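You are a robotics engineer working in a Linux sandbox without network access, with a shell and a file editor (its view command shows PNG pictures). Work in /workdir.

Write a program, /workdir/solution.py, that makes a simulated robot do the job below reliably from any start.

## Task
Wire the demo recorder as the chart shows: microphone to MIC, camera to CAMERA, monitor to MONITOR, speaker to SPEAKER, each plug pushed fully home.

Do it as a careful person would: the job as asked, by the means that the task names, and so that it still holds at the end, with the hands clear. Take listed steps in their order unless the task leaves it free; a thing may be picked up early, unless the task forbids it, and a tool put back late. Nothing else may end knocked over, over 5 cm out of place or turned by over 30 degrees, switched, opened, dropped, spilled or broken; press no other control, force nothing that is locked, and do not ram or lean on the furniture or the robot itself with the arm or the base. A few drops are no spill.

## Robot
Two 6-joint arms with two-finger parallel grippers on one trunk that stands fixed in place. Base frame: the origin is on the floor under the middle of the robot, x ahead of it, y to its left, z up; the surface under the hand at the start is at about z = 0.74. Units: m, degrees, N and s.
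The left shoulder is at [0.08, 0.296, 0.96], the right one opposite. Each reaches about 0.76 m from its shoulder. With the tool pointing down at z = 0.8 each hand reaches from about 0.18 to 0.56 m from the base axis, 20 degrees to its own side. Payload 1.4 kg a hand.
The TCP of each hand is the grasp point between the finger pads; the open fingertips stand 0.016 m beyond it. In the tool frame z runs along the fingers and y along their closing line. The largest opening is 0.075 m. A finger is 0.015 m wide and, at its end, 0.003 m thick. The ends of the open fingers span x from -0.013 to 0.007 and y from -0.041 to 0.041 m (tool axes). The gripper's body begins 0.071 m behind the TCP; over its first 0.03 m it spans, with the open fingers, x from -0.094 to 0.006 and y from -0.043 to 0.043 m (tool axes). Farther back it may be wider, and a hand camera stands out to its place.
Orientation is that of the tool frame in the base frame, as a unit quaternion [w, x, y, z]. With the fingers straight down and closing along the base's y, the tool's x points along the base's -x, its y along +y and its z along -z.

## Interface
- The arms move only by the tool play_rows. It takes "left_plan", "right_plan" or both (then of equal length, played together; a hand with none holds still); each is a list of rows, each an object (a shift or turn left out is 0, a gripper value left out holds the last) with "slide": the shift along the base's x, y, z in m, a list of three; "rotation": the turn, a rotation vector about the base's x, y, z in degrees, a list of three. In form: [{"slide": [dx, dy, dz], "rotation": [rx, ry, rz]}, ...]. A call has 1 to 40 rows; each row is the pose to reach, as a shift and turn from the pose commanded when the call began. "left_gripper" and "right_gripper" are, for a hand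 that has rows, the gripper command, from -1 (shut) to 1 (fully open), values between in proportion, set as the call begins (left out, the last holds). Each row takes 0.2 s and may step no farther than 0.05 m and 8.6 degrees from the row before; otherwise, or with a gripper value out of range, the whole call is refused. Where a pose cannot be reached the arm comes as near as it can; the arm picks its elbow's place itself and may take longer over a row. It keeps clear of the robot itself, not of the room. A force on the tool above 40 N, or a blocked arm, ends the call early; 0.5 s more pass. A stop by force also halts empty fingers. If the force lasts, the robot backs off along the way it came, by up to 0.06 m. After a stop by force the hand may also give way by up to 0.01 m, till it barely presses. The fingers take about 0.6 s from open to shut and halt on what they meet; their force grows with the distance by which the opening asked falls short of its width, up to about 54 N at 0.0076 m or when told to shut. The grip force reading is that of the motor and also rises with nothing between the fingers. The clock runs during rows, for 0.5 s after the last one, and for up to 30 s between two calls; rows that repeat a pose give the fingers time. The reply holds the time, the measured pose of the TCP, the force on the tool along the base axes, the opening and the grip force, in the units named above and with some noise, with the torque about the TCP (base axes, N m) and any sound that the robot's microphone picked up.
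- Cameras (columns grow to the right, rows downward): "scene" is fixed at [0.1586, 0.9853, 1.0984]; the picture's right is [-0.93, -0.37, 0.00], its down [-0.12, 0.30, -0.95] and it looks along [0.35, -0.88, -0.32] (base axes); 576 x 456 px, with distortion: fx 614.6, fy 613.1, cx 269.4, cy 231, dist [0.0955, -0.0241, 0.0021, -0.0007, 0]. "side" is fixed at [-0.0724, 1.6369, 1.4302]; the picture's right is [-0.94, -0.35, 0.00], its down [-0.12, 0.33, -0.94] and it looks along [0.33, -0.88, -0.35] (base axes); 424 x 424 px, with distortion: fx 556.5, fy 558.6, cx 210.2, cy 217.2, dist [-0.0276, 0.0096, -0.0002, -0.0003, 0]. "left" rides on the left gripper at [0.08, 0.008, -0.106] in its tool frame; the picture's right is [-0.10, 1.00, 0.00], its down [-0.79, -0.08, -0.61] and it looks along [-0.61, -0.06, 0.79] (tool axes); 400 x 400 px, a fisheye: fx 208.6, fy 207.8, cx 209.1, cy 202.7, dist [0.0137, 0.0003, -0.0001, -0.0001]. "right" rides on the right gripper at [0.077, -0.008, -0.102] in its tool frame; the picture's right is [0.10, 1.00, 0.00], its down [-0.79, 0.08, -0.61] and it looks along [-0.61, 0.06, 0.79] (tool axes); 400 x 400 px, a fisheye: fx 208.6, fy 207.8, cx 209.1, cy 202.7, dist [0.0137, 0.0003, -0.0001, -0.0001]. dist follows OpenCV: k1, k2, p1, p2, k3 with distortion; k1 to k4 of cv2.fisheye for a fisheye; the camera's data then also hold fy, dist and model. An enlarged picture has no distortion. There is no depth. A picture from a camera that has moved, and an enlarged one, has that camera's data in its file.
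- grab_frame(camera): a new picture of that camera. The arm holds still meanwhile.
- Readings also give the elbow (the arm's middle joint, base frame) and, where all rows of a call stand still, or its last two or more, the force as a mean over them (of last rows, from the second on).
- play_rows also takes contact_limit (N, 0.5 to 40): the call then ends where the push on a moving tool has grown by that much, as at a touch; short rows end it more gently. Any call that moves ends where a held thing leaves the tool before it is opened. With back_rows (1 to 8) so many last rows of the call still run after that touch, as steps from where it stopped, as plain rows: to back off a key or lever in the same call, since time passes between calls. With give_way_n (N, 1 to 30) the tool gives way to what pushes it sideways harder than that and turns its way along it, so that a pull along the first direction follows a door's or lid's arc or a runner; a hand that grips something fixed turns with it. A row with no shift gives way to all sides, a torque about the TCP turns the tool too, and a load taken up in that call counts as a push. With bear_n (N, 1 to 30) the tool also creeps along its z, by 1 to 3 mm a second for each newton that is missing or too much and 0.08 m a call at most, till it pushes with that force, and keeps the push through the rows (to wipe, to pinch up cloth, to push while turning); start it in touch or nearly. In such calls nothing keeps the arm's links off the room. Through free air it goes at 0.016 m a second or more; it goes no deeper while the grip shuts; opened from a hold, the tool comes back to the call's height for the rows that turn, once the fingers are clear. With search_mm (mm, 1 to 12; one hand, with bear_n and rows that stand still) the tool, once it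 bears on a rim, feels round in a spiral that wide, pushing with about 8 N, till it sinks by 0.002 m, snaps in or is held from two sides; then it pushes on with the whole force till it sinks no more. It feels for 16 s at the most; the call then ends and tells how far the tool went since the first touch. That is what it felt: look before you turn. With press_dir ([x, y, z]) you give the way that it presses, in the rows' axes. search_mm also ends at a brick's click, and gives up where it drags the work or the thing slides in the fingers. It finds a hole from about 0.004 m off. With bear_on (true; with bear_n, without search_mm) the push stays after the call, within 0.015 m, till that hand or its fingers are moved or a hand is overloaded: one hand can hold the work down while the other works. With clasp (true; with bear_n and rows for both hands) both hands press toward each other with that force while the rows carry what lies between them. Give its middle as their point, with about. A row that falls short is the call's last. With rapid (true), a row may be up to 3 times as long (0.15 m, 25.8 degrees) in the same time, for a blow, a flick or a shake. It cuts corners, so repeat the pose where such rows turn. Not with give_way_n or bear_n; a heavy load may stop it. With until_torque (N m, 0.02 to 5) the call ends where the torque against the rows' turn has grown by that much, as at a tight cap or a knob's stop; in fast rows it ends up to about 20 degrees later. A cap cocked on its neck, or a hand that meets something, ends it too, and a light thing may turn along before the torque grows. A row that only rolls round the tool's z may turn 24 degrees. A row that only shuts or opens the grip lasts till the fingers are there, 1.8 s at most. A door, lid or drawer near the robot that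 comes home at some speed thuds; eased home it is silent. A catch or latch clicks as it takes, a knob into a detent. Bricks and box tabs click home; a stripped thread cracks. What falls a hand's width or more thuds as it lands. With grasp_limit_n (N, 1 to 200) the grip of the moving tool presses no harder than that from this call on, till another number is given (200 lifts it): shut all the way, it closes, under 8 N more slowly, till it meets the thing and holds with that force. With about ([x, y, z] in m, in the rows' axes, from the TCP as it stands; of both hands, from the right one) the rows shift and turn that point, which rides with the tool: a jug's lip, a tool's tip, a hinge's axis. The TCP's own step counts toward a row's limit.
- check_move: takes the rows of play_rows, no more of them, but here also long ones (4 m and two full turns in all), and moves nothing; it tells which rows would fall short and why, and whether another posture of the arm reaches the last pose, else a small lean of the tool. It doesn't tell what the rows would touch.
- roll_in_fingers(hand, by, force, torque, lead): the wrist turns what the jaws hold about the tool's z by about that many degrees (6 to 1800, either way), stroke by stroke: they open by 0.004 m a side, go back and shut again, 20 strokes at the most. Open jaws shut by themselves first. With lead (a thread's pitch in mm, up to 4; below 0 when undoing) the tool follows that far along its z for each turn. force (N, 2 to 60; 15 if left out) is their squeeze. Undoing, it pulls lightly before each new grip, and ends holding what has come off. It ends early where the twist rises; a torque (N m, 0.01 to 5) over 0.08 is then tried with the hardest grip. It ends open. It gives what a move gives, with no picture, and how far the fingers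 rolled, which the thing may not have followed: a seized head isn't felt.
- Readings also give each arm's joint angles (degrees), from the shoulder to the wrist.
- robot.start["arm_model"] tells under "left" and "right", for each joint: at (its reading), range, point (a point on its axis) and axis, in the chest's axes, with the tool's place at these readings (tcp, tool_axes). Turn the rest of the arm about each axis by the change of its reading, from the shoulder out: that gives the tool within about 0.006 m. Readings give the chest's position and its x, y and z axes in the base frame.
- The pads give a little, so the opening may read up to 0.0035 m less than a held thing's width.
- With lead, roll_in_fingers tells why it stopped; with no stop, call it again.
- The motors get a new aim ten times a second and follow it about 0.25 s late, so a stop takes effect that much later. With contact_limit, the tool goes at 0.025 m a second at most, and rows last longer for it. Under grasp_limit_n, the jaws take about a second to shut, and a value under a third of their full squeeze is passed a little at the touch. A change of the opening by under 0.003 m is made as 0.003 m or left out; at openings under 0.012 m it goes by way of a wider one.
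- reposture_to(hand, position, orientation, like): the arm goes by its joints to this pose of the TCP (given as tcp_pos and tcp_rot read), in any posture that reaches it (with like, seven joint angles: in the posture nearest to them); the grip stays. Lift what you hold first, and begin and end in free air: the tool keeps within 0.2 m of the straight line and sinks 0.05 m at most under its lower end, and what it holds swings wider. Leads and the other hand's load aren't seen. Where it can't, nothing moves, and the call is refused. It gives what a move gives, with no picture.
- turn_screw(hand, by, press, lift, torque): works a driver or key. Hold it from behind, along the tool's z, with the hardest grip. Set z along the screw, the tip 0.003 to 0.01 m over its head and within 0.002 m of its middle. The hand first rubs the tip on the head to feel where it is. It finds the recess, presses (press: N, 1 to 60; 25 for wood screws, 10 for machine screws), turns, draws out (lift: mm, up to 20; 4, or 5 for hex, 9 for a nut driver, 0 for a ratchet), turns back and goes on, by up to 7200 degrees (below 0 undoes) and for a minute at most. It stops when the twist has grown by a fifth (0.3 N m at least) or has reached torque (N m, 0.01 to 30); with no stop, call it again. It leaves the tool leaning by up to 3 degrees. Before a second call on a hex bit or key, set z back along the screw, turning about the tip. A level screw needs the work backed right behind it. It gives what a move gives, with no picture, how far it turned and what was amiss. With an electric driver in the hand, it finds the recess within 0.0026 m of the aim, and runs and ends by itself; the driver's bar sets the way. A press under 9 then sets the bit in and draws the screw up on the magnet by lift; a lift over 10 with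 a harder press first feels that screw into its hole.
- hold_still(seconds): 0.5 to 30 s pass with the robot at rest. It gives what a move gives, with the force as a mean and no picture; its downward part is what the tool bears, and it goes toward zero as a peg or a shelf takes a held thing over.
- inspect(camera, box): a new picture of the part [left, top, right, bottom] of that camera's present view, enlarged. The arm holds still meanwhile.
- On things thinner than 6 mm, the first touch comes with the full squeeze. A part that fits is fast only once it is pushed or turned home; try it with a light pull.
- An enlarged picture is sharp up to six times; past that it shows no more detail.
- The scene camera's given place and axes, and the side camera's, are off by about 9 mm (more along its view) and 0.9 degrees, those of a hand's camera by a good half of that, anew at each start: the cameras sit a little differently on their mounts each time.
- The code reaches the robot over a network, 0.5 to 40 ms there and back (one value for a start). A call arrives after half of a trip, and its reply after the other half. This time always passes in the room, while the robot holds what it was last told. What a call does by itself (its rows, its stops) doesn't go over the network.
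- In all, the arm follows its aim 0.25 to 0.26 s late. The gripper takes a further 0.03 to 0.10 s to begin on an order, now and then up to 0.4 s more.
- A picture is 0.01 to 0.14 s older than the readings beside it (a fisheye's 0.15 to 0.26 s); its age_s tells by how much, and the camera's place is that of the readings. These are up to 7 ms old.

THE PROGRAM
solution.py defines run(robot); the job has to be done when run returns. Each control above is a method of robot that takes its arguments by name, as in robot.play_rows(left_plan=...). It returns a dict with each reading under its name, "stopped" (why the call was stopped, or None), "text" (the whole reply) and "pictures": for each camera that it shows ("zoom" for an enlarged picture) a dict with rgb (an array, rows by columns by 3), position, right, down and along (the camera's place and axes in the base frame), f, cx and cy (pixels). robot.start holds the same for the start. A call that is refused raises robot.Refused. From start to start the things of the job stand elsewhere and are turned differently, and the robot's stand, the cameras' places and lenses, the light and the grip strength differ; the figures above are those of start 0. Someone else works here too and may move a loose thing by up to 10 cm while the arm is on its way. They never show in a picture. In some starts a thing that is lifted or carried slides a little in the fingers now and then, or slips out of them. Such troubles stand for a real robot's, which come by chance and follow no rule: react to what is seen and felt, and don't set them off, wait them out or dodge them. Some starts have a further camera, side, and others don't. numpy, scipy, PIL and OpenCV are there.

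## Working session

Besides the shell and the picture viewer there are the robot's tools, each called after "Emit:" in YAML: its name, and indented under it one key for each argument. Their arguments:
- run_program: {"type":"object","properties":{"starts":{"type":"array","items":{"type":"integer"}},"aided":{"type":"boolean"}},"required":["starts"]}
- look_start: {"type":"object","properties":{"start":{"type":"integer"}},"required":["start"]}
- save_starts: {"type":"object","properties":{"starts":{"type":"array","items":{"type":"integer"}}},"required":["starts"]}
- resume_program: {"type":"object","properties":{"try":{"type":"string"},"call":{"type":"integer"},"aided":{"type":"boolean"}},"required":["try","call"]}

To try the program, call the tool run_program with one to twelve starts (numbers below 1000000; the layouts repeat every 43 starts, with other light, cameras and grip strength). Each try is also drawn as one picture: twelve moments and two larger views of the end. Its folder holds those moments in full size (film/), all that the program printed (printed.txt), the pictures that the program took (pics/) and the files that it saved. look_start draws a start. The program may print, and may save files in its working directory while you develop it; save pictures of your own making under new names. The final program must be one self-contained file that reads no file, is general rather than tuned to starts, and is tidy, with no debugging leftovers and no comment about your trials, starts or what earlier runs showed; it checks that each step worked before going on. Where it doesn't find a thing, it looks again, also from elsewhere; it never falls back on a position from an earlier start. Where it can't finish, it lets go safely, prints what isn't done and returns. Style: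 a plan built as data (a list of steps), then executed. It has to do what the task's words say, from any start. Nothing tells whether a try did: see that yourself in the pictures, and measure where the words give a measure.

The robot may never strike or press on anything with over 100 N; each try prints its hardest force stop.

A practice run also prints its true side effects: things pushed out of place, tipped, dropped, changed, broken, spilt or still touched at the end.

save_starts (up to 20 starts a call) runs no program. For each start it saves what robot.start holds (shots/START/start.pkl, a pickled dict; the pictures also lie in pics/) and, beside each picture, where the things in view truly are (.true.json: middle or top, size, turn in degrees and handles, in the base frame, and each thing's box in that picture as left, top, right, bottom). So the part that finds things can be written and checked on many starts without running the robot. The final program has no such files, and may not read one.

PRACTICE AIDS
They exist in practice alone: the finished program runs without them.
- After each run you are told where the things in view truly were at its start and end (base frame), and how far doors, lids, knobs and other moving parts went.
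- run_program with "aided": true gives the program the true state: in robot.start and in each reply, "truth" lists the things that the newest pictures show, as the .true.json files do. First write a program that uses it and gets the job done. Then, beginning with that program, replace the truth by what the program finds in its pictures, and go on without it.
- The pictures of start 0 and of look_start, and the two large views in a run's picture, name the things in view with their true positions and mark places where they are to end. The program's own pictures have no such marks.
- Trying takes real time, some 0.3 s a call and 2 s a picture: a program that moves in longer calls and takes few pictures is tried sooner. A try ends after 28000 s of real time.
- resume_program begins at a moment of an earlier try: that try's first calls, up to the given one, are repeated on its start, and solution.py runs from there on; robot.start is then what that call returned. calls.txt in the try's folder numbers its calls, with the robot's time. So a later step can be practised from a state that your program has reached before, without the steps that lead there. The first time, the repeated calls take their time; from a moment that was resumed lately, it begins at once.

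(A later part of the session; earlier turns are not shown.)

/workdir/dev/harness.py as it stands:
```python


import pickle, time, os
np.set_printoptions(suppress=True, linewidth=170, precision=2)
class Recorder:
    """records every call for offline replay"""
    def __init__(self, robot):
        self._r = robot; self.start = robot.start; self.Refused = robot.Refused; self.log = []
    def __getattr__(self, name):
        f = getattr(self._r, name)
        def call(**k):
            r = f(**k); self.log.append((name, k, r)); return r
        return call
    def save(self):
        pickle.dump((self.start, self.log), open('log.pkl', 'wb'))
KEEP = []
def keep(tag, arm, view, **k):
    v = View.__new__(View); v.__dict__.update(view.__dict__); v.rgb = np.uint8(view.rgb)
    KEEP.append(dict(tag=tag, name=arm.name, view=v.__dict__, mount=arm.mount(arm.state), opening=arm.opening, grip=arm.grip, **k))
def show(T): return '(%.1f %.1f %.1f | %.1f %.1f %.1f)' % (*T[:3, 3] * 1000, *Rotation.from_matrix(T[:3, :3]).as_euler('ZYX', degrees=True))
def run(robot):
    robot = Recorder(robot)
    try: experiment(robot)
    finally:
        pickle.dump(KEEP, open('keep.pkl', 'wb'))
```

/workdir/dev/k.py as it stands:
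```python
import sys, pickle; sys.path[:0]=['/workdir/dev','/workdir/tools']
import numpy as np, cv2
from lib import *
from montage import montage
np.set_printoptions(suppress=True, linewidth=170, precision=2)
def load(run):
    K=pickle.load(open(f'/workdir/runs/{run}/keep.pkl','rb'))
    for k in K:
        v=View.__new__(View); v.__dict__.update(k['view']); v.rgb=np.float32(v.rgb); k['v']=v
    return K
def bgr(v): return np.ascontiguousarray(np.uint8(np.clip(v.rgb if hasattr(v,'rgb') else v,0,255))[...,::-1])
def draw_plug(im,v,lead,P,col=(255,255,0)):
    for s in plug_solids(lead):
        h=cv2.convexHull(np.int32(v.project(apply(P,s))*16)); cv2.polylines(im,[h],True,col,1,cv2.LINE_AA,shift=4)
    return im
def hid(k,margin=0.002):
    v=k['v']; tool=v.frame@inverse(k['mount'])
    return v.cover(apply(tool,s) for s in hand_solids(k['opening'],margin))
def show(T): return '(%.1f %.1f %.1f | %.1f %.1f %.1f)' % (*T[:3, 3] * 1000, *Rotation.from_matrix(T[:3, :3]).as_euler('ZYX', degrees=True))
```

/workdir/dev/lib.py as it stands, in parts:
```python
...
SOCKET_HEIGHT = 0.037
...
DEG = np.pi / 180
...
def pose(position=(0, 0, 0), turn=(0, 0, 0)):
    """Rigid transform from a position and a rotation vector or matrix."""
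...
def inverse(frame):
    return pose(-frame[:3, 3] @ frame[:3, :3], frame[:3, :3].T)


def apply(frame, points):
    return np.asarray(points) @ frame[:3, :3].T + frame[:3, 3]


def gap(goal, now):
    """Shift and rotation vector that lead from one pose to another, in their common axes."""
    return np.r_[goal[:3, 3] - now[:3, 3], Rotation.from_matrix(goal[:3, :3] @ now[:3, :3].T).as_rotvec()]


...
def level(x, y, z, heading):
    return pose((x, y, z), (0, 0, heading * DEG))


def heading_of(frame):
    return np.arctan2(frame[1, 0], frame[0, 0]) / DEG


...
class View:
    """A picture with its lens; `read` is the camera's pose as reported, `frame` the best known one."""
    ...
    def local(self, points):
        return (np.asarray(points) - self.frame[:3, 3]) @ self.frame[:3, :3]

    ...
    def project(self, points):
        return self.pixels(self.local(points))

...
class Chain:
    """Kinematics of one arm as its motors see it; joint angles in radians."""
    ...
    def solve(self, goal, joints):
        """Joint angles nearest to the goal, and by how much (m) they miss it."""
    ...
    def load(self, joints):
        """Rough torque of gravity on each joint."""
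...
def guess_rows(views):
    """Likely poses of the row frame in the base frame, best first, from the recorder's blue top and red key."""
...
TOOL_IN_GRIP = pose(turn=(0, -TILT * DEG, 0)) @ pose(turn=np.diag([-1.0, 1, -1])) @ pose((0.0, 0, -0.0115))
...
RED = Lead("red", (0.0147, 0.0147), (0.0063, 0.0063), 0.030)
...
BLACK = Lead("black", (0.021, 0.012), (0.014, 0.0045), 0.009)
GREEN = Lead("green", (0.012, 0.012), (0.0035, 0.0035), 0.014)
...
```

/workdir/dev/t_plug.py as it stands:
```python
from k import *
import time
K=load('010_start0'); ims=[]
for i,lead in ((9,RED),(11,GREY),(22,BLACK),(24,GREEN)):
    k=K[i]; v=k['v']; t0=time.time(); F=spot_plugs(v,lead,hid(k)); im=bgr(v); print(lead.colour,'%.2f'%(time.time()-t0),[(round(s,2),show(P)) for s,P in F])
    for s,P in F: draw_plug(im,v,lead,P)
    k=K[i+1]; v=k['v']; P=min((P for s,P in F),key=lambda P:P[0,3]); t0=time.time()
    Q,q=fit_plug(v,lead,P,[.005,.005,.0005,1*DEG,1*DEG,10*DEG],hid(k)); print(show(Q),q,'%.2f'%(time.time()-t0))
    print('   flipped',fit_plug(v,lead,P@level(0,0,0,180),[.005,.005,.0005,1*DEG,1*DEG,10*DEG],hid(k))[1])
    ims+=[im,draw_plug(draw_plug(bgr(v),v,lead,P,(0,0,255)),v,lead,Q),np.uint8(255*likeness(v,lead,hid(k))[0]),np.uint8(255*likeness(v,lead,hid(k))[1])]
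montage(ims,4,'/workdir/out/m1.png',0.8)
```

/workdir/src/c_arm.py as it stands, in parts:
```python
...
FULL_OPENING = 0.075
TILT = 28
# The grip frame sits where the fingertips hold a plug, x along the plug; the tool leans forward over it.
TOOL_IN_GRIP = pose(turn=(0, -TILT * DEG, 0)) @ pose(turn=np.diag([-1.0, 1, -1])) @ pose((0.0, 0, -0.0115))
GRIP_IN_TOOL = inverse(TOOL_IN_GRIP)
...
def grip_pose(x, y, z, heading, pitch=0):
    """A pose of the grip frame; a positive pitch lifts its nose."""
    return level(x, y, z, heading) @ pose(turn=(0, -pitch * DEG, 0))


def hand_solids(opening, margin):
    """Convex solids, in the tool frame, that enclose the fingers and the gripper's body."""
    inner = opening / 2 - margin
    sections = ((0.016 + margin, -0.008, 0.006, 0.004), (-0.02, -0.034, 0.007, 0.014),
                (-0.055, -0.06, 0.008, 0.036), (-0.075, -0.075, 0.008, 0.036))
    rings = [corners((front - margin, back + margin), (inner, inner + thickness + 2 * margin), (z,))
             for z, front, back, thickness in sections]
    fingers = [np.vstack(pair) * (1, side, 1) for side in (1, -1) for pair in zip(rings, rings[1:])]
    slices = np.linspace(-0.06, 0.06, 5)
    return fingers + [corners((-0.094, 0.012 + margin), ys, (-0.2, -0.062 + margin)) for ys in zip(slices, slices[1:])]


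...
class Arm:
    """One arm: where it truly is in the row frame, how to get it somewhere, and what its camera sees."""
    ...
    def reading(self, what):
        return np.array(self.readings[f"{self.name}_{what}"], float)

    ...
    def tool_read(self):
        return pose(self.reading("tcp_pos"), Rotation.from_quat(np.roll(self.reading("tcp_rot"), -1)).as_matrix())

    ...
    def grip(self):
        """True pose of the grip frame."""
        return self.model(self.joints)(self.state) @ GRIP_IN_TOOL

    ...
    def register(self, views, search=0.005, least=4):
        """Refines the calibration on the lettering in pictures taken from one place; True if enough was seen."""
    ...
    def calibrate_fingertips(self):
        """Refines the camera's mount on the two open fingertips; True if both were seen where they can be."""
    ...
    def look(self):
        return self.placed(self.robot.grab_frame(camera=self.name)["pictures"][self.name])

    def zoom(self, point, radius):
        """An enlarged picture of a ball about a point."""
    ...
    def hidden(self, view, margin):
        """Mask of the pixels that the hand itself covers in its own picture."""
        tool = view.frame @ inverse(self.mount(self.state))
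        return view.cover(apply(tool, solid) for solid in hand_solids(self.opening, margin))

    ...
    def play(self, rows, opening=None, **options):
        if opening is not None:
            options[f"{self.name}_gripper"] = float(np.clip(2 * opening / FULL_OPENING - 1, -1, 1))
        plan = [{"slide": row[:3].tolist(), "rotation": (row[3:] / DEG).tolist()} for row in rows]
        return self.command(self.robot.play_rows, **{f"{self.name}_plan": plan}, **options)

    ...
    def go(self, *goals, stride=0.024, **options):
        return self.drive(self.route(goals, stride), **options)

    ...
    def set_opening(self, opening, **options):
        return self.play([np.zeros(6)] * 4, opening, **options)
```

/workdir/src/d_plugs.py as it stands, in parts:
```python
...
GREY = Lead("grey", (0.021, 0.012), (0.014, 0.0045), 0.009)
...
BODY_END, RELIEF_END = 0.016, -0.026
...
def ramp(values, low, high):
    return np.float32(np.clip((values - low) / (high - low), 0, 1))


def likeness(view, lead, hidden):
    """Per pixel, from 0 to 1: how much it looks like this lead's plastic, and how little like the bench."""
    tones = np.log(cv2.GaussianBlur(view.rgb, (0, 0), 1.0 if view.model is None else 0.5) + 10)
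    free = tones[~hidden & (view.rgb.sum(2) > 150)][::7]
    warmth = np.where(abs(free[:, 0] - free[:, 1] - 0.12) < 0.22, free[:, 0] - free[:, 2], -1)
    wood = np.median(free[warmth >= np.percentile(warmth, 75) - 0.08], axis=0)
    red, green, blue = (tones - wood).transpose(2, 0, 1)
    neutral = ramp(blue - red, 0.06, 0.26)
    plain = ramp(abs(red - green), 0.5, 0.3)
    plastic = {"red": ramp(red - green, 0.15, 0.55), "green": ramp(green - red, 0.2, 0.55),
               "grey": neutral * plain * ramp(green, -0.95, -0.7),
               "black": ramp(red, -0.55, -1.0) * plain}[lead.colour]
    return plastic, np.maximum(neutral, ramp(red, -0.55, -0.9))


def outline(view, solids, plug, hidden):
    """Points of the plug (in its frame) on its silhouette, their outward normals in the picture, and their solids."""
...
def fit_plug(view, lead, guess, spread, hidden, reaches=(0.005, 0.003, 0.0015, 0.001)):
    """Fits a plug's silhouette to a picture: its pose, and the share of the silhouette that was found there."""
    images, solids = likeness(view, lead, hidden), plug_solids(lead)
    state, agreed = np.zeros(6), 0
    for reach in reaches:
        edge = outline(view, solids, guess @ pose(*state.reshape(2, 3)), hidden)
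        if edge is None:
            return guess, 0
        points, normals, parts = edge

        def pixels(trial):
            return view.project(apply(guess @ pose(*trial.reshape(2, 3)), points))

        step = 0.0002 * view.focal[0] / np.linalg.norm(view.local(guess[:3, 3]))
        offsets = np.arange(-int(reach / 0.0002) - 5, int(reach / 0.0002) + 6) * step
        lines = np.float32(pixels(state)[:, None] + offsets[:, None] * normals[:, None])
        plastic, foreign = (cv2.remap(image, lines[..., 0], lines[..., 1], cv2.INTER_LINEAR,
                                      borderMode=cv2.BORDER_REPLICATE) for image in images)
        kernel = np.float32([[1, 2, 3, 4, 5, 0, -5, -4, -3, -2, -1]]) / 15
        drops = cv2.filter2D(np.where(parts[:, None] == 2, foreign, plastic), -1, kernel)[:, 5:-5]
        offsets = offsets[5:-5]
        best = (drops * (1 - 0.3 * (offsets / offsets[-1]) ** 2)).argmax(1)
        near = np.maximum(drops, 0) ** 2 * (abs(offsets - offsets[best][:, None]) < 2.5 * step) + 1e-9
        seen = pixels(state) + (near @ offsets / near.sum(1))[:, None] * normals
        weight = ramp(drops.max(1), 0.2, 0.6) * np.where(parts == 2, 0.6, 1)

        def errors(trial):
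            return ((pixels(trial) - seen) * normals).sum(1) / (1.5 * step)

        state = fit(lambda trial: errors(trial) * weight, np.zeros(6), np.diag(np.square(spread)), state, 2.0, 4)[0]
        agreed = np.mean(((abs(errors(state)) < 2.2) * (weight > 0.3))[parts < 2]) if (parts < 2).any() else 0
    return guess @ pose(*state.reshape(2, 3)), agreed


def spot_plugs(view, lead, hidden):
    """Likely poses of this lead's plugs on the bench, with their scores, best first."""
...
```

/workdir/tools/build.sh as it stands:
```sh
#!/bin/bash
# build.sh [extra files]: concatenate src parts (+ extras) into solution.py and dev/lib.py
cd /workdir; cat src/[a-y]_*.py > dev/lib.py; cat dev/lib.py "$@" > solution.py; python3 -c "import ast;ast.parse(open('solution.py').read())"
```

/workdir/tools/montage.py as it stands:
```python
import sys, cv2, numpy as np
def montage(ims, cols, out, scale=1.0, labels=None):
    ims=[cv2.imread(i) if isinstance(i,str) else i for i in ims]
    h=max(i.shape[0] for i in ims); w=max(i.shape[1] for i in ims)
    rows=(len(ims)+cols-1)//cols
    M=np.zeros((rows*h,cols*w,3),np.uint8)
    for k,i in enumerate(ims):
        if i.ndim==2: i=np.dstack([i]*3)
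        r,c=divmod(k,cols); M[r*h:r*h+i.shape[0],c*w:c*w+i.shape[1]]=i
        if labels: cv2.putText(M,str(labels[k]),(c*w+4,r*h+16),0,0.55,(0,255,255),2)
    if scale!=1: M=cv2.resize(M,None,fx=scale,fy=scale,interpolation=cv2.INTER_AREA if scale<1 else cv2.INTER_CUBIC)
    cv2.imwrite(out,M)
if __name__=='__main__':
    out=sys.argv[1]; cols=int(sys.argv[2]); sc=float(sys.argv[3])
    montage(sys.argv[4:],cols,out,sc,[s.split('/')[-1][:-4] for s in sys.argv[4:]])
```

View /workdir/out/m1.png

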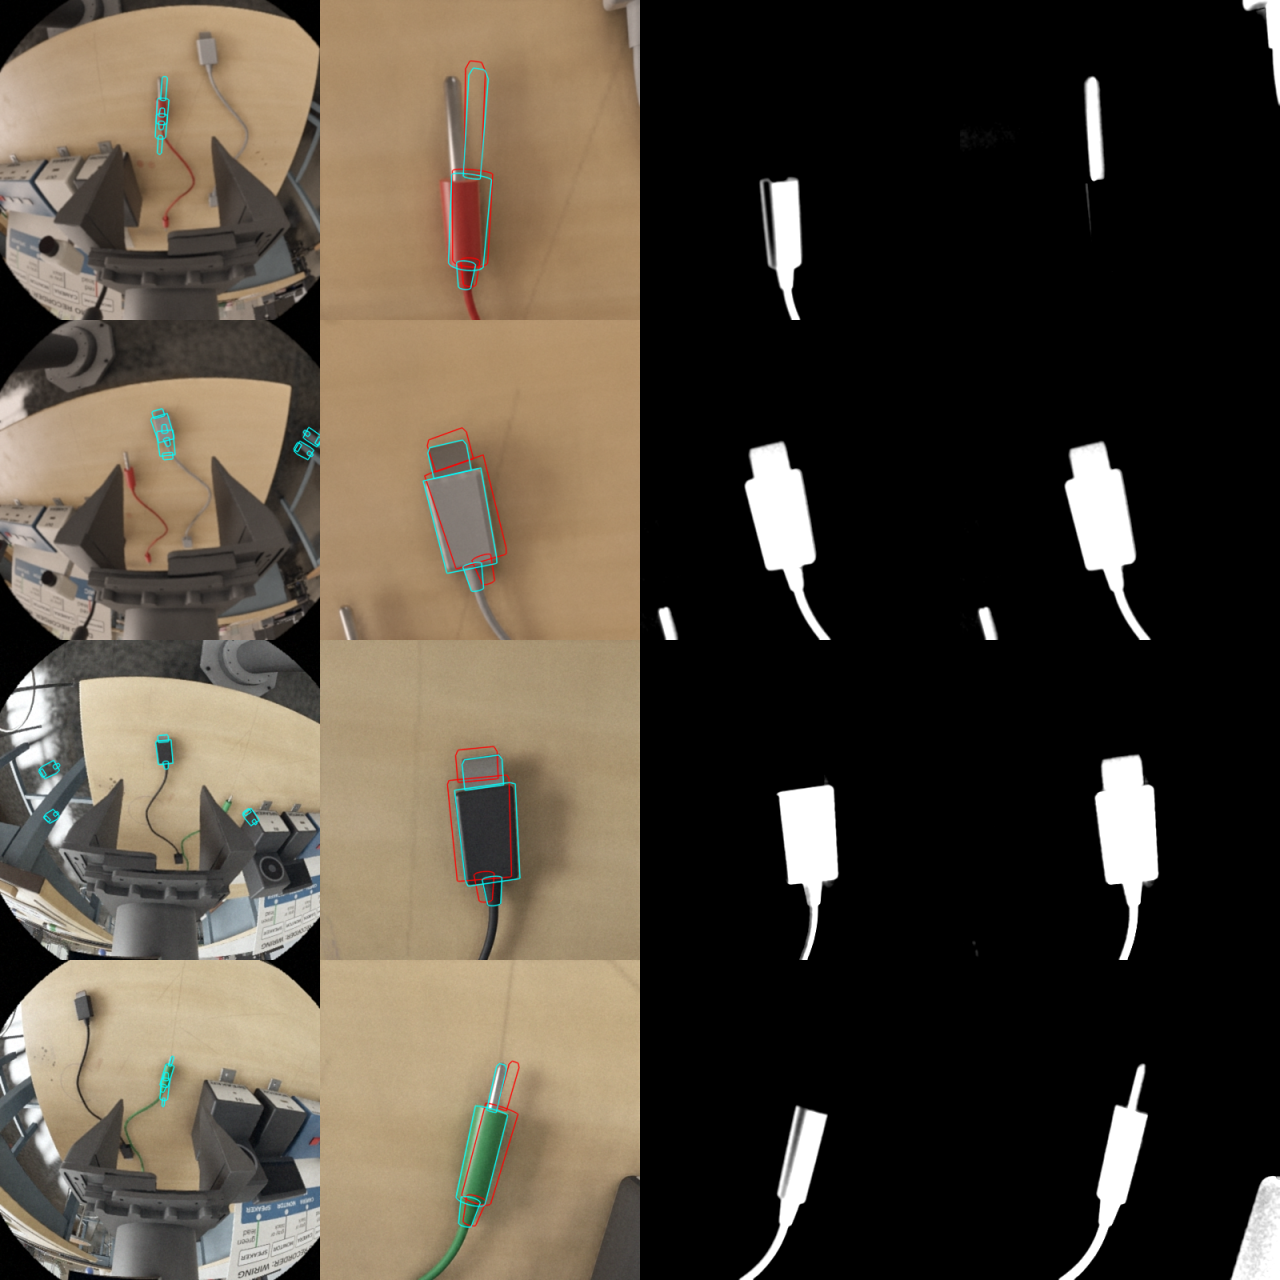

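```bash
cd /workdir && python3 - <<'EOF'
import re
p='src/d_plugs.py'; s=open(p).read()
s=s.replace('''"red": ramp(red - green, 0.15, 0.55), "green": ramp(green - red, 0.2, 0.55),''','''"red": ramp(red - green + 0.7 * np.maximum(blue - green, 0), 0.12, 0.42),
               "green": ramp(green - red, 0.15, 0.45),''')
s=s.replace("return plastic, np.maximum(neutral, ramp(red, -0.55, -0.9))","return plastic, np.max([plastic, neutral, ramp(red, -0.55, -0.9)], axis=0)")
s=s.replace('''    state, agreed = np.zeros(6), 0
    for reach in reaches:
        edge = outline(view, solids, guess @ pose(*state.reshape(2, 3)), hidden)
        if edge is None:
            return guess, 0
        points, normals, parts = edge

        def pixels(trial):
            return view.project(apply(guess @ pose(*trial.reshape(2, 3)), points))

        step = 0.0002 * view.focal[0] / np.linalg.norm(view.local(guess[:3, 3]))
''','''    step = 0.0002 * view.focal[0] / np.linalg.norm(view.local(guess[:3, 3]))
    state, agreed, prior = np.zeros(7), 0, np.diag(np.r_[spread, step] ** 2)
    for reach in reaches:
        edge = outline(view, solids, guess @ pose(state[:3], state[3:6]), hidden)
        if edge is None:
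            return guess, 0
        points, normals, parts = edge

        def pixels(trial):
            return view.project(apply(guess @ pose(trial[:3], trial[3:6]), points)) + trial[6] * normals

''')
s=s.replace("np.zeros(6), np.diag(np.square(spread)), state, 2.0, 4)","np.zeros(7), prior, state, 2.0, 4)").replace("return guess @ pose(*state.reshape(2, 3)), agreed","return guess @ pose(state[:3], state[3:6]), agreed")
open(p,'w').write(s)
p='src/c_arm.py'; s=open(p).read()
s=s.replace("TILT = 28","TILT = 32").replace("pose((0.0, 0, -0.0115))","pose((0, 0, -0.012))")
s=s.replace('''    sections = ((0.016 + margin, -0.008, 0.006, 0.004), (-0.02, -0.034, 0.007, 0.014),
                (-0.055, -0.06, 0.008, 0.036), (-0.075, -0.075, 0.008, 0.036))''','''    sections = ((0.016 + margin, -0.0055, 0.0065, 0.003), (-0.023, -0.043, 0.007, 0.016),
                (-0.037, -0.062, 0.007, 0.022), (-0.048, -0.095, 0.007, 0.026), (-0.07, -0.095, 0.007, 0.03))''')
open(p,'w').write(s)
EOF
cat >> dev/harness.py <<'EOF'
def snap(name, robot, **things):
    out = {k: ({a: b for a, b in v.__dict__.items() if a not in ('robot',)} if isinstance(v, Arm) else v) for k, v in things.items()}
    for v in out.values():
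        if isinstance(v, dict) and 'chain' in v: v['chain'] = dict(v['chain'].__dict__)
    pickle.dump(out, open(f'snap_{name}.pkl', 'wb')); print('SNAP', name, 'calls', len(robot.log))
def restore(path, robot):
    d = pickle.load(open(path, 'rb'))
    for k, v in d.items():
        if isinstance(v, dict) and 'chain' in v:
            c = Chain.__new__(Chain); c.__dict__.update(v['chain']); v['chain'] = c
            a = Arm.__new__(Arm); a.__dict__.update(v); a.robot = robot; d[k] = a
    return d
EOF
cat > dev/e2.py <<'EOF'
FLAT=[.005,.005,.0005,1*DEG,1*DEG,10*DEG]
def E(a,g): return gap(g,a.grip)*[1e3,1e3,1e3,57,57,57]
def startup(robot,names=('left',)):
    readings=dict(robot.start); arms=[Arm(robot,readings,n) for n in names]
    row=guess_rows([View(p) for k,p in readings['pictures'].items() if k!='side'])[0]; print(show(row))
    for a in arms:
        a.row=row; s=a.side
        a.go(grip_pose(-0.12,s*0.15,0.17,0,6)); print(a.register([a.look()],0.06,8))
        a.go(grip_pose(-0.15,s*0.2,0.07,0,-32)); print('tips',a.calibrate_fingertips())
        for g in (grip_pose(-0.1,s*0.05,0.12,0,0),grip_pose(-0.1,s*0.26,0.12,0,0),grip_pose(-0.12,s*0.3,0.06,-s*40),grip_pose(-0.12,s*0.1,0.06,s*50),grip_pose(-0.12,s*0.15,0.05,0)):
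            a.go(g); b=a.grip; v=a.look(); print(a.register([v],0.03),'corr',gap(a.grip,b)*[1e3,1e3,1e3,57,57,57])
    return arms
def locate(a,lead,x,y,h=0):
    a.go(level(x,y,0.08,h)@grip_pose(0.03,0,0,0,-32)); v=a.look(); a.register([v]); H=a.hidden(v,0.003); keep('over',a,v)
    P=min((P for s,P in spot_plugs(v,lead,H) if s>0.55),key=lambda P:np.linalg.norm(P[:2,3]-(x,y)))
    v=a.zoom(P[:3,3],0.05); H=a.hidden(v,0.002)
    F=[fit_plug(v,lead,P@level(0,0,0,f),FLAT,H) for f in (0,180)]; print([(show(p),round(q,2)) for p,q in F])
    P=max(F,key=lambda f:f[1])[0]; keep('zoom',a,v,P=P,lead=lead.colour); return P
def grasp(a,lead,P,back):
    def goal(P,z):
        h=heading_of(P)+(180 if back else 0); c=apply(P,(0 if back else -0.006,0,0)); return grip_pose(c[0],c[1],z,h)
    a.go(goal(P,0.08)); a.go(goal(P,0.035),opening=lead.body[0]+0.02); v=a.look(); print('reg',a.register([v]))
    v=a.zoom(P[:3,3],0.045); P2,q=fit_plug(v,lead,P,FLAT,a.hidden(v,0.001)); keep('pre',a,v,P=P2,lead=lead.colour); print('pre',show(P2),q)
    if q>0.5: P=P2
    g=goal(P,0.004); print(a.go(goal(P,0.02),g,stride=0.01),'down',E(a,g),a.reading('force'))
    r=a.set_opening(0); print('shut',a.opening,a.reading('finger_force'),E(a,g))
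    held=inverse(a.grip)@P; print('held guess',show(held))
    a.go(goal(P,0.04)); print('lift',a.opening)
    return held
def inhand(a,lead,held):
    v=a.zoom(apply(a.grip@held,(0.008,0,0)),0.03); P,q=fit_plug(v,lead,a.grip@held,[.003,.0005,.002,2*DEG,8*DEG,1.5*DEG],a.hidden(v,0.0003)); keep('hand',a,v,P=P,lead=lead.colour)
    held=inverse(a.grip)@P; print('in hand',show(held),q); return held
def experiment(robot):
    a,=startup(robot)
    snap('cal',robot,a=a)
    lead=GREY
    P=locate(a,lead,-0.13,0.42); held=grasp(a,lead,P,True); inhand(a,lead,held)
    print(a.go(grip_pose(-0.19,0.38,0.05,20),grip_pose(-0.17,0.25,0.04,60),grip_pose(-0.11,0.03,0.03,70))); keep('wide',a,a.look())
    print(a.go(grip_pose(-0.11,0.03,0.006,70),stride=0.01)); a.set_opening(0.04); a.go(grip_pose(-0.11,0.03,0.07,70)); a.set_opening(0.075)
    P=locate(a,lead,-0.11,0.03); held=grasp(a,lead,P,False); held=inhand(a,lead,held)
    a.go(grip_pose(-0.09,0.028,0.045,0)); a.register([a.look()]); held=inhand(a,lead,held)
    snap('held',robot,a=a,held=held)
    y=0.028
    for x in (0.02,0.006,0.006):
        g=level(-x-BODY_END-lead.pin_length,y,SOCKET_HEIGHT,0)@inverse(held); a.go(g,stride=0.01); v=a.look(); keep('wide',a,v); print(a.register([v]),E(a,g))
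    held=inhand(a,lead,held)
    snap('front',robot,a=a,held=held)
    d=(a.row[:3,:3]@[1,0,0]).tolist(); d=((a.tool_read@GRIP_IN_TOOL)[:3,0]).tolist()
    r=a.play([np.zeros(6)]*10,bear_n=12,search_mm=5,press_dir=d); print(r['text']); print(show(a.grip@held)); keep('wide',a,a.look()); inhand(a,lead,held)
    a.set_opening(0.04); print(show(a.grip@held)); a.lead[:]=0
    a.go(a.grip@pose((-0.01,0,0.05))); keep('wide',a,a.look()); keep('z',a,a.zoom((-0.02,y,0.037),0.04))
EOF
tools/build.sh dev/harness.py dev/e2.py && cd dev && python3 t_plug.py
```

```text
red 0.66 [(np.float32(0.9), '(-60.0 355.7 7.3 | 180.0 0.0 0.0)'), (np.float32(0.56), '(-38.0 354.7 7.3 | 0.0 0.0 0.0)')]
(-57.1 352.7 7.1 | 175.8 2.5 -0.3) 0.9117647058823529 0.05
   flipped 0.6727272727272727
grey 0.60 [(np.float32(0.87), '(-132.0 419.3 6.0 | -170.0 0.0 0.0)'), (np.float32(0.58), '(-114.0 669.3 6.0 | 70.0 0.0 0.0)'), (np.float32(0.58), '(46.0 666.3 6.0 | 50.0 0.0 0.0)'), (np.float32(0.55), '(-88.0 656.3 6.0 | -110.0 0.0 0.0)')]
(-129.2 416.5 4.1 | -175.1 2.3 -0.7) 0.9035087719298246 0.04
   flipped 0.624
black 0.61 [(np.float32(0.89), '(-94.0 -476.2 6.0 | -170.0 0.0 0.0)'), (np.float32(0.74), '(24.0 -291.2 6.0 | -130.0 0.0 0.0)'), (np.float32(0.69), '(65.0 -719.2 6.0 | -40.0 0.0 0.0)'), (np.float32(0.63), '(-59.0 -677.2 6.0 | -70.0 0.0 0.0)')]
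(-92.1 -473.0 5.5 | -168.1 2.9 1.3) 0.8623853211009175 0.04
   flipped 0.7241379310344828
green 0.67 [(np.float32(0.82), '(1.0 -351.3 6.0 | 170.0 0.0 0.0)'), (np.float32(0.54), '(23.0 -353.3 6.0 | 0.0 0.0 0.0)')]
(2.0 -354.1 5.5 | 172.3 -0.1 0.3) 0.9191919191919192 0.04
   flipped 0.6481481481481481
```

Emit:
run_program:
  starts: [0]
  aided: true

```text
start 0: the program ran to its end; ended at 94 s after 69 calls; force stops 0; side effects: none; picture: runs/011_start0/film.png
truly, at the start (base frame, m): red microphone lead middle [0.521, 0.453, 0.744]; red microphone plug middle [0.376, 0.438, 0.747], turned 86.0 degrees; red microphone plug middle [0.663, 0.417, 0.747], turned -94.0 degrees; grey video lead middle [0.442, 0.537, 0.743]; grey video plug middle [0.312, 0.5, 0.746], turned 95.0 degrees; grey video plug middle [0.578, 0.524, 0.746], turned -85.0 degrees; black video lead middle [0.49, -0.385, 0.743]; black video plug middle [0.354, -0.389, 0.746], turned 102.0 degrees; black video plug middle [0.615, -0.332, 0.746], turned -78.0 degrees; green speaker lead middle [0.576, -0.308, 0.743]; green speaker plug middle [0.447, -0.268, 0.746], turned 83.0 degrees; green speaker plug middle [0.716, -0.303, 0.746], turned -97.0 degrees; wiring chart middle [0.717, 0.096, 0.873], turned -96.0 degrees
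truly, at the end (base frame, m): red microphone lead middle [0.521, 0.453, 0.744]; red microphone plug middle [0.376, 0.438, 0.747], turned 86.0 degrees; red microphone plug middle [0.663, 0.417, 0.747], turned -94.0 degrees; grey video lead middle [0.398, 0.524, 0.743]; grey video plug middle [0.268, 0.48, 0.746], turned 97.0 degrees; grey video plug middle [0.535, 0.521, 0.746], turned -80.0 degrees; black video lead middle [0.49, -0.385, 0.743]; black video plug middle [0.354, -0.389, 0.746], turned 102.0 degrees; black video plug middle [0.615, -0.332, 0.746], turned -78.0 degrees; green speaker lead middle [0.576, -0.308, 0.743]; green speaker plug middle [0.447, -0.268, 0.746], turned 83.0 degrees; green speaker plug middle [0.716, -0.303, 0.746], turned -97.0 degrees; wiring chart middle [0.717, 0.096, 0.873], turned -96.0 degrees
(425.0 30.0 740.0 | 0.0 0.0 0.0)
True
tips True
True corr [2.4  1.18 2.84 0.06 0.21 0.17]
True corr [ 3.22 -4.29  0.66 -1.3   0.47  0.02]
True corr [ 0.27 -1.45 -0.43 -0.1   0.77  0.1 ]
True corr [-0.16 -0.87 -0.42 -0.04  0.45  0.21]
True corr [ 0.6  -0.98 -0.48 -0.12 -0.25 -0.06]
SNAP cal calls 15
[('(-137.1 413.4 4.5 | -174.6 2.6 -1.1)', np.float64(0.9)), ('(-137.2 413.5 5.3 | 5.4 -1.5 2.0)', np.float64(0.65))]
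reg True
pre (-137.8 414.6 3.8 | -175.2 -2.8 0.2) 0.9027777777777778
None down [ 1.05  0.11  0.89 -0.04 -0.09 -0.2 ] [ 0.7 -0.8  3. ]
shut 0.0201 53.9 [ 0.85 -0.09  0.91 -0.19 -0.09 -0.14]
held guess (0.8 -0.2 0.7 | 179.9 -2.8 0.4)
lift 0.0201
in hand (3.8 -0.3 -1.5 | 179.0 0.5 0.4) 0.5454545454545454
None
None
[('(-184.5 394.1 5.0 | -172.6 -1.5 1.5)', np.float64(0.85)), ('(-184.2 394.1 5.2 | 7.8 5.7 0.1)', np.float64(0.75))]
reg True
pre (-183.4 394.7 4.1 | -172.9 -1.2 2.1) 0.8433734939759037
None down [  2.02   0.97 -47.29  -0.74  -1.78 168.87] [3.5 3.3 1.5]
shut 0.0 31.1 [  2.01   0.92 -47.39  -0.75  -1.8  168.85]
held guess (-4.3 0.5 -47.2 | 169.7 -1.8 3.3)
lift 0.0
in hand (0.0 0.1 -51.4 | 169.7 -0.1 4.4) 0.9166666666666666
in hand (2.3 -0.1 -53.5 | 169.5 0.4 4.4) 0.9397590361445783
SNAP held calls 49
True [ 136.04 -362.77   38.67   -1.76    4.69  172.24]
True [ 154.02 -363.15   30.22   -0.07    3.85  163.82]
False [ 44.27 -93.33  -6.1   32.13   4.48  65.81]
in hand (2.3 -0.1 -53.5 | 169.5 0.4 4.4) 0.0
SNAP front calls 62
clock: 90.4
left_tcp_pos: [0.3365, 0.2694, 0.8189]
left_tcp_rot: [0.172, 0.786, -0.542, -0.242]
left_force: [4.0, -1.9, -0.4]
left_mean force: [3.94, -0.86, -1.11]
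left_moment: [-0.03, 0.04, 0.03]
left_width: 0.0
left_finger_force: 31.2
left_joint angles: [-1.9, 39.7, 0.0, 97.1, 77.7, 90.6, 109.1]
left_elbow: [0.2489, 0.306, 1.163]
right_tcp_pos: [0.2857, -0.4216, 0.982]
right_tcp_rot: [-0.008, 0.004, 1.0, 0.002]
right_force: [-0.4, 0.0, 0.2]
right_mean force: [0.06, 0.06, 0.0]
right_moment: [0.02, 0.02, 0.03]
right_width: 0.075
right_finger_force: 0.0
right_joint angles: [-24.2, 6.0, 0.0, 98.0, 76.9, 90.2, -23.7]
right_elbow: [0.103, -0.319, 1.2229]
left joints allow a turn about the tool's z of: [230.0, 0.0]
the left forearm leant on something, up to 5 N
chest position: [0.0002, 0.0, 0.9601]
chest axes: [[1.0, 0.0, 0.0], [0.0, 1.0, 0.0], [0.0, 0.0, 1.0]]
(-133.8 161.1 24.1 | -61.7 -19.8 -26.6)
in hand (2.3 -0.1 -53.5 | 169.5 0.4 4.4) 0.0
(-134.5 161.3 23.4 | -61.6 -19.7 -26.5)
```

```bash
cd /workdir && cat > dev/v.py <<'EOF'
# v.py run [tags or indices...] : montage of kept pictures with fitted plugs
from k import *
L={'red':RED,'grey':GREY,'black':BLACK,'green':GREEN}
K=load(sys.argv[1]); sel=sys.argv[4:]; ims=[]; lab=[]
def want(i,k):
    for s in sel:
        if '-' in s and s[0].isdigit():
            a,b=s.split('-')
            if int(a)<=i<=int(b): return True
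        elif s==k['tag'] or s==str(i): return True
    return not sel
for i,k in enumerate(K):
    if not want(i,k): continue
    im=bgr(k['v'])
    if k.get('P') is not None:
        o=draw_plug(im.copy(),k['v'],L[k['lead']],k['P']); im=cv2.addWeighted(im,0.5,o,0.5,0)
    ims.append(im[::-1,::-1]); lab.append(f"{i} {k['tag']}")
montage(ims,int(sys.argv[2]),'/workdir/out/m1.png',float(sys.argv[3]),lab); print(len(K),len(ims))
EOF
cd dev && python3 v.py 011_start0 4 0.9 0-7; cat ../runs/011_start0/calls.txt | sed -n 24,36p | cut -c1-260
```

```text
18 8
24 37.3 s play_rows
25 39.0 s play_rows
26 39.0 s inspect
27 40.4 s play_rows
28 40.4 s grab_frame
29 41.3 s play_rows
30 42.0 s play_rows
31 43.5 s play_rows
32 44.3 s play_rows
33 45.8 s play_rows
34 46.5 s play_rows
35 46.6 s grab_frame
36 47.3 s inspect
```

View /workdir/out/m1.png

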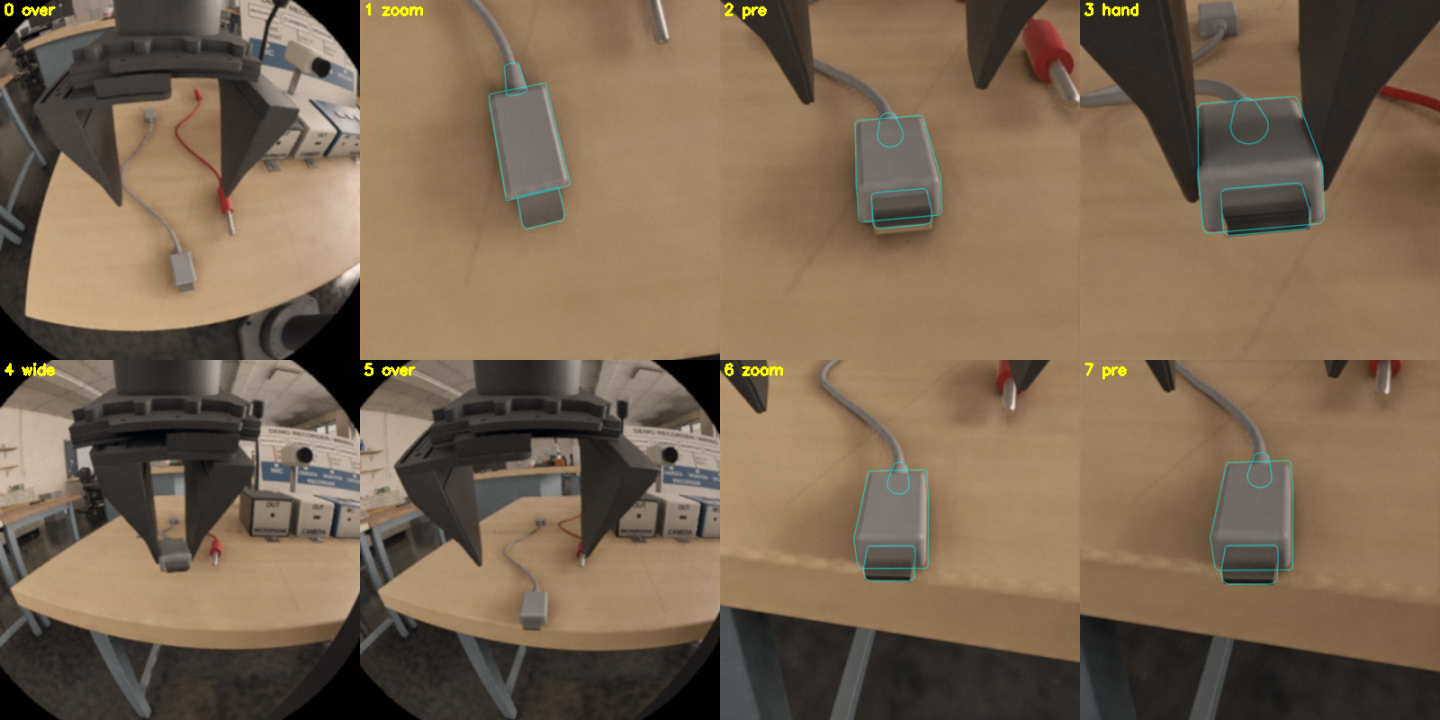

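```bash
cd /workdir && python3 - <<'EOF'
p='dev/harness.py'; s=open(p).read()
s=s.replace("r = f(**k); self.log.append((name, k, r)); return r","""r = f(**k); self.log.append((name, k, {a: b for a, b in r.items() if a != 'pictures'}))
            odd = [l for l in r.get('text', '').split('\\n') if l and not l.startswith(('clock', 'left_', 'right_', 'chest')) and 'joints allow' not in l]
            if odd and name not in ('grab_frame', 'inspect', 'check_move'): print('   [%d %s]' % (len(self.log), name), ' | '.join(odd))
            return r""")
s=s.replace("        pickle.dump(KEEP, open('keep.pkl', 'wb'))","        pickle.dump(KEEP, open('keep.pkl', 'wb')); pickle.dump(robot.log, open('log.pkl', 'wb'))")
open(p,'w').write(s)
EOF
cat > dev/e3.py <<'EOF'
def experiment(robot):
    readings=dict(robot.start); a=Arm(robot,readings,'left'); out=[]; shown=0
    a.state[:]=0
    print(a.chain.limits/DEG, a.chain.points)
    T0=a.tool_read
    for pitch in (0,-32):
      for h in (0,45,90,-45,-90):
        for y in (0.0,0.15,0.3,0.45,0.6):
            line=''
            for x in (0.2,0.24,0.28,0.32,0.36,0.40):
                g=grip_pose(x,y,0.75,h,pitch)@TOOL_IN_GRIP
                j,miss=a.chain.solve(g,a.joints); d=gap(g,T0)
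                r=robot.check_move(left_plan=[{'slide':d[:3].tolist(),'rotation':(d[3:]/DEG).tolist()}])
                out.append((pitch,h,x,y,j,miss,r['text']))
    pickle.dump(out,open('reach.pkl','wb'))
EOF
tools/build.sh dev/harness.py dev/e3.py
```

```text
(no output)
```

Emit:
run_program:
  starts: [0]
  aided: true

```text
start 0: the program ran to its end; ended at 4 s after 300 calls; force stops 0; side effects: none; picture: runs/012_start0/film.png
truly, at the start (base frame, m): red microphone lead middle [0.521, 0.453, 0.744]; red microphone plug middle [0.376, 0.438, 0.747], turned 86.0 degrees; red microphone plug middle [0.663, 0.417, 0.747], turned -94.0 degrees; grey video lead middle [0.442, 0.537, 0.743]; grey video plug middle [0.312, 0.5, 0.746], turned 95.0 degrees; grey video plug middle [0.578, 0.524, 0.746], turned -85.0 degrees; black video lead middle [0.49, -0.385, 0.743]; black video plug middle [0.354, -0.389, 0.746], turned 102.0 degrees; black video plug middle [0.615, -0.332, 0.746], turned -78.0 degrees; green speaker lead middle [0.576, -0.308, 0.743]; green speaker plug middle [0.447, -0.268, 0.746], turned 83.0 degrees; green speaker plug middle [0.716, -0.303, 0.746], turned -97.0 degrees; wiring chart middle [0.717, 0.096, 0.873], turned -96.0 degrees
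truly, at the end (base frame, m): red microphone lead middle [0.521, 0.453, 0.744]; red microphone plug middle [0.376, 0.438, 0.747], turned 86.0 degrees; red microphone plug middle [0.663, 0.417, 0.747], turned -94.0 degrees; grey video lead middle [0.442, 0.537, 0.743]; grey video plug middle [0.312, 0.5, 0.746], turned 95.0 degrees; grey video plug middle [0.578, 0.524, 0.746], turned -85.0 degrees; black video lead middle [0.49, -0.385, 0.743]; black video plug middle [0.354, -0.389, 0.746], turned 102.0 degrees; black video plug middle [0.615, -0.332, 0.746], turned -78.0 degrees; green speaker lead middle [0.576, -0.308, 0.743]; green speaker plug middle [0.447, -0.268, 0.746], turned 83.0 degrees; green speaker plug middle [0.716, -0.303, 0.746], turned -97.0 degrees; wiring chart middle [0.717, 0.096, 0.873], turned -96.0 degrees
[[-148.  173.]
 [ -88.  118.]
 [   2.  175.]
 [ -88.   88.]
 [   2.  178.]
 [-118.  118.]] [[0.06 0.3  0.92]
 [0.08 0.3  0.96]
 [0.11 0.29 1.22]
 [0.36 0.24 1.22]
 [0.4  0.23 1.15]
 [0.36 0.24 1.11]]
```

```bash
cd /workdir/dev && python3 - <<'EOF'
from k import *
o=pickle.load(open('../runs/012_start0/reach.pkl','rb'))
import collections,re
c=collections.Counter(re.sub(r'[-\d.]+','#',t[-1]) for t in o)
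for k,v in c.most_common(): print(v,k[:400])
ok=c.most_common(1)[0][0]
for i in range(0,len(o),30):
    print(o[i][:2], ' | '.join(''.join(('.' if re.sub(r'[-\d.]+','#',t[-1])==ok else 'X')+(' ' if t[5]<1e-3 else 'm') for t in o[j:j+6]) for j in range(i,i+30,6)))
for t in o[:30]: print(t[:4],t[4]/DEG,'%.3f'%t[5], t[6][:110] if re.sub(r'[-\d.]+','#',t[-1])!=ok else '')
EOF
```

```text
207 every row is in reach
44 left hand would fall short: row # (row #: the arm would meet the robot's body; short by # m and # degrees; no clear posture reaches the last pose from here; it does with the tool turned by [#, #, #] degrees about the base axes)
23 left hand would fall short: row # (row #: joint # at its end (# is at the shoulder); short by # m and # degrees; no clear posture reaches the last pose from here)
15 left hand would fall short: row # (row #: joint # at its end (# is at the shoulder); short by # m and # degrees; no clear posture reaches the last pose from here; it does with the tool turned by [#, #, #] degrees about the base axes)
8 left hand would fall short: row # (row #: the arm would meet the robot's body; short by # m and # degrees; no clear posture reaches the last pose from here)
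3 left hand would fall short: row # (row #: the arm would meet the robot's body; short by # m and # degrees; another posture of the arm reaches the last pose)
(0, 0) X X X X . .  | X X X X . .  | XmXmX X . .  | X X X . . .  | . . . . . . 
(0, 45) XmX X . . .  | X X X . . .  | XmX X . . .  | X X X . . .  | . . . . . . 
(0, 90) XmXmXmXmXmXm | XmXmXmXmXmXm | X . . . . .  | X . . . . .  | . . . . . . 
(0, -45) X X . . . .  | X X . . . .  | XmX . . . .  | X . . . . .  | Xm. . . . . 
(0, -90) X . . . . .  | X . . . . .  | X . . . . .  | XmXmXmXmXmXm | XmXmXmXmXmXm
(-32, 0) . . . . . .  | . . . . . .  | X . . . . .  | . . . . . .  | . . . . . . 
(-32, 45) X . . . . .  | X . . . . .  | X . . . . .  | . . . . . .  | . . . . . . 
(-32, 90) XmXmXmXmXmXm | XmXm. . . .  | X . . . . .  | X . . . . .  | . . . . . . 
(-32, -45) X . . . . .  | X . . . . .  | X . . . . .  | X . . . . .  | . . . . . . 
(-32, -90) X . . . . .  | X . . . . .  | X . . . . .  | XmXm. . . .  | XmXmXmXmXmXm
(0, 0, 0.2, 0.0) [ 74.6   27.38 127.72  15.47 120.73  72.02] 0.000 left hand would fall short: row 1 (row 1: the arm would meet the robot's body; short by 0.07 m and 7.0 degrees
(0, 0, 0.24, 0.0) [ 67.77  28.75 125.64  12.3  119.38  64.28] 0.000 left hand would fall short: row 1 (row 1: the arm would meet the robot's body; short by 0.067 m and 7.0 degree
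(0, 0, 0.28, 0.0) [ 61.53  30.88 122.16  10.36 117.77  57.42] 0.000 left hand would fall short: row 1 (row 1: the arm would meet the robot's body; short by 0.066 m and 7.0 degree
(0, 0, 0.32, 0.0) [ 55.96  33.69 117.37   9.66 116.05  51.47] 0.000 left hand would fall short: row 1 (row 1: the arm would meet the robot's body; short by 0.025 m and 2.0 degree
(0, 0, 0.36, 0.0) [ 51.03  37.09 111.32  10.13 114.34  46.37] 0.000 
(0, 0, 0.4, 0.0) [ 46.7   41.08 104.01  11.71 112.69  42.  ] 0.000 
(0, 0, 0.2, 0.15) [ 61.16   4.68 163.65  -5.11 117.66  57.01] 0.000 left hand would fall short: row 1 (row 1: the arm would meet the robot's body; short by 0.053 m and 6.0 degree
(0, 0, 0.24, 0.15) [ 50.73   8.36 160.03  -9.97 114.23  46.06] 0.000 left hand would fall short: row 1 (row 1: the arm would meet the robot's body; short by 0.05 m and 6.0 degrees
(0, 0, 0.28, 0.15) [ 42.68  12.68 154.63 -11.99 111.06  38.04] 0.000 left hand would fall short: row 1 (row 1: the arm would meet the robot's body; short by 0.049 m and 6.0 degree
(0, 0, 0.32, 0.15) [ 36.51  17.24 147.97 -11.88 108.38  32.13] 0.000 left hand would fall short: row 1 (row 1: the arm would meet the robot's body; short by 0.018 m and 2.0 degree
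(0, 0, 0.36, 0.15) [ 31.72  21.94 140.32 -10.26 106.18  27.67] 0.000 
(0, 0, 0.4, 0.15) [ 27.95  26.82 131.85  -7.57 104.39  24.24] 0.000 
(0, 0, 0.2, 0.3) [ -0.02 -33.39 175.    -1.04  90.    -0.  ] 0.083 left hand would fall short: row 1 (row 1: the arm would meet the robot's body; short by 0.132 m and 16.0 degre
(0, 0, 0.24, 0.3) [ -0.02  -6.72 175.   -23.67  90.    -0.  ] 0.033 left hand would fall short: row 1 (row 1: the arm would meet the robot's body; short by 0.051 m and 6.0 degree
(0, 0, 0.28, 0.3) [ -0.01   3.31 170.   -25.32  90.     0.  ] 0.000 left hand would fall short: row 1 (row 1: the arm would meet the robot's body; short by 0.049 m and 6.0 degree
(0, 0, 0.32, 0.3) [ -0.01  10.06 161.02 -23.09  90.     0.  ] 0.000 left hand would fall short: row 1 (row 1: the arm would meet the robot's body; short by 0.02 m and 3.0 degrees
(0, 0, 0.36, 0.3) [ -0.01  15.96 151.75 -19.72  90.     0.  ] 0.000 
(0, 0, 0.4, 0.3) [ -0.01  21.56 142.14 -15.71  90.     0.  ] 0.000 
(0, 0, 0.2, 0.45) [-61.17   4.69 163.64  -5.11  62.34 -57.  ] 0.000 left hand would fall short: row 1 (row 1: the arm would meet the robot's body; short by 0.067 m and 7.0 degree
(0, 0, 0.24, 0.45) [-50.75   8.37 160.01  -9.97  65.78 -46.05] 0.000 left hand would fall short: row 1 (row 1: the arm would meet the robot's body; short by 0.064 m and 7.0 degree
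(0, 0, 0.28, 0.45) [-42.7   12.69 154.62 -11.99  68.94 -38.03] 0.000 left hand would fall short: row 1 (row 1: the arm would meet the robot's body; short by 0.063 m and 7.0 degree
(0, 0, 0.32, 0.45) [-36.53  17.25 147.95 -11.88  71.62 -32.12] 0.000 
(0, 0, 0.36, 0.45) [-31.74  21.95 140.31 -10.26  73.82 -27.67] 0.000 
(0, 0, 0.4, 0.45) [-27.97  26.82 131.84  -7.56  75.61 -24.23] 0.000 
(0, 0, 0.2, 0.6) [-74.62  27.39 127.7   15.48  59.28 -72.01] 0.000 
(0, 0, 0.24, 0.6) [-67.78  28.76 125.62  12.31  60.63 -64.27] 0.000 
(0, 0, 0.28, 0.6) [-61.55  30.89 122.15  10.37  62.23 -57.41] 0.000 
(0, 0, 0.32, 0.6) [-55.98  33.7  117.35   9.66  63.95 -51.46] 0.000 
(0, 0, 0.36, 0.6) [-51.05  37.1  111.3   10.14  65.67 -46.36] 0.000 
(0, 0, 0.4, 0.6) [-46.72  41.09 103.99  11.72  67.31 -41.99] 0.000 
```

```bash
cd /workdir && cat > dev/e3.py <<'EOF'
def experiment(robot):
    readings=dict(robot.start); a=Arm(robot,readings,'left'); out=[]
    a.state[:]=0
    a.row=level(0,0,0,0)
    a.go(grip_pose(0.36,0.3,0.95,0,-32))
    T0=a.tool_read
    def ok(*p):
        rows=[]
        for q in (p[:2]+(0.95,)+p[3:],p):
            d=gap(grip_pose(*q)@TOOL_IN_GRIP,T0); rows.append({'slide':d[:3].tolist(),'rotation':(d[3:]/DEG).tolist()})
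        r=robot.check_move(left_plan=rows[1:])['text']
        return 'every row' in r, r
    def bis(y,z,h,pitch):
        lo,hi=0.12,0.40; why=''
        for _ in range(7):
            m=(lo+hi)/2; o,t=ok(m,y,z,h,pitch)
            if o: hi=m
            else: lo=m; why=t
        return '%.3f%s'%(hi,'b' if 'body' in why else 'j' if 'joint' in why else '?')
    for h,pitch in ((0,0),(0,-7),(0,-15),(0,-32),(45,0),(-45,0),(-80,0)):
        for y in ((0.0,0.15,0.3,0.4,0.45,0.5) if (h,pitch)==(0,0) else (0.1,0.3)):
            print(h,pitch,y,[bis(y,z,h,pitch) for z in (0.745,0.76,0.777,0.80,0.83,0.87)])
    a.go(grip_pose(0.38,0.2,0.85,0,0)); r=a.play([np.array([-0.03*k,0,-0.01*k,0,0,0]) for k in range(1,7)]); print(r['stopped'],r['text'])
    r=a.play([np.zeros(6)]*2); print(r['stopped'],r['text'])
    r=a.play([np.array([0.01*k,0,0,0,0,0]) for k in (1,2,3)]); print(r['stopped'],r['text'])
EOF
tools/build.sh dev/harness.py dev/e3.py
```

```text
(no output)
```

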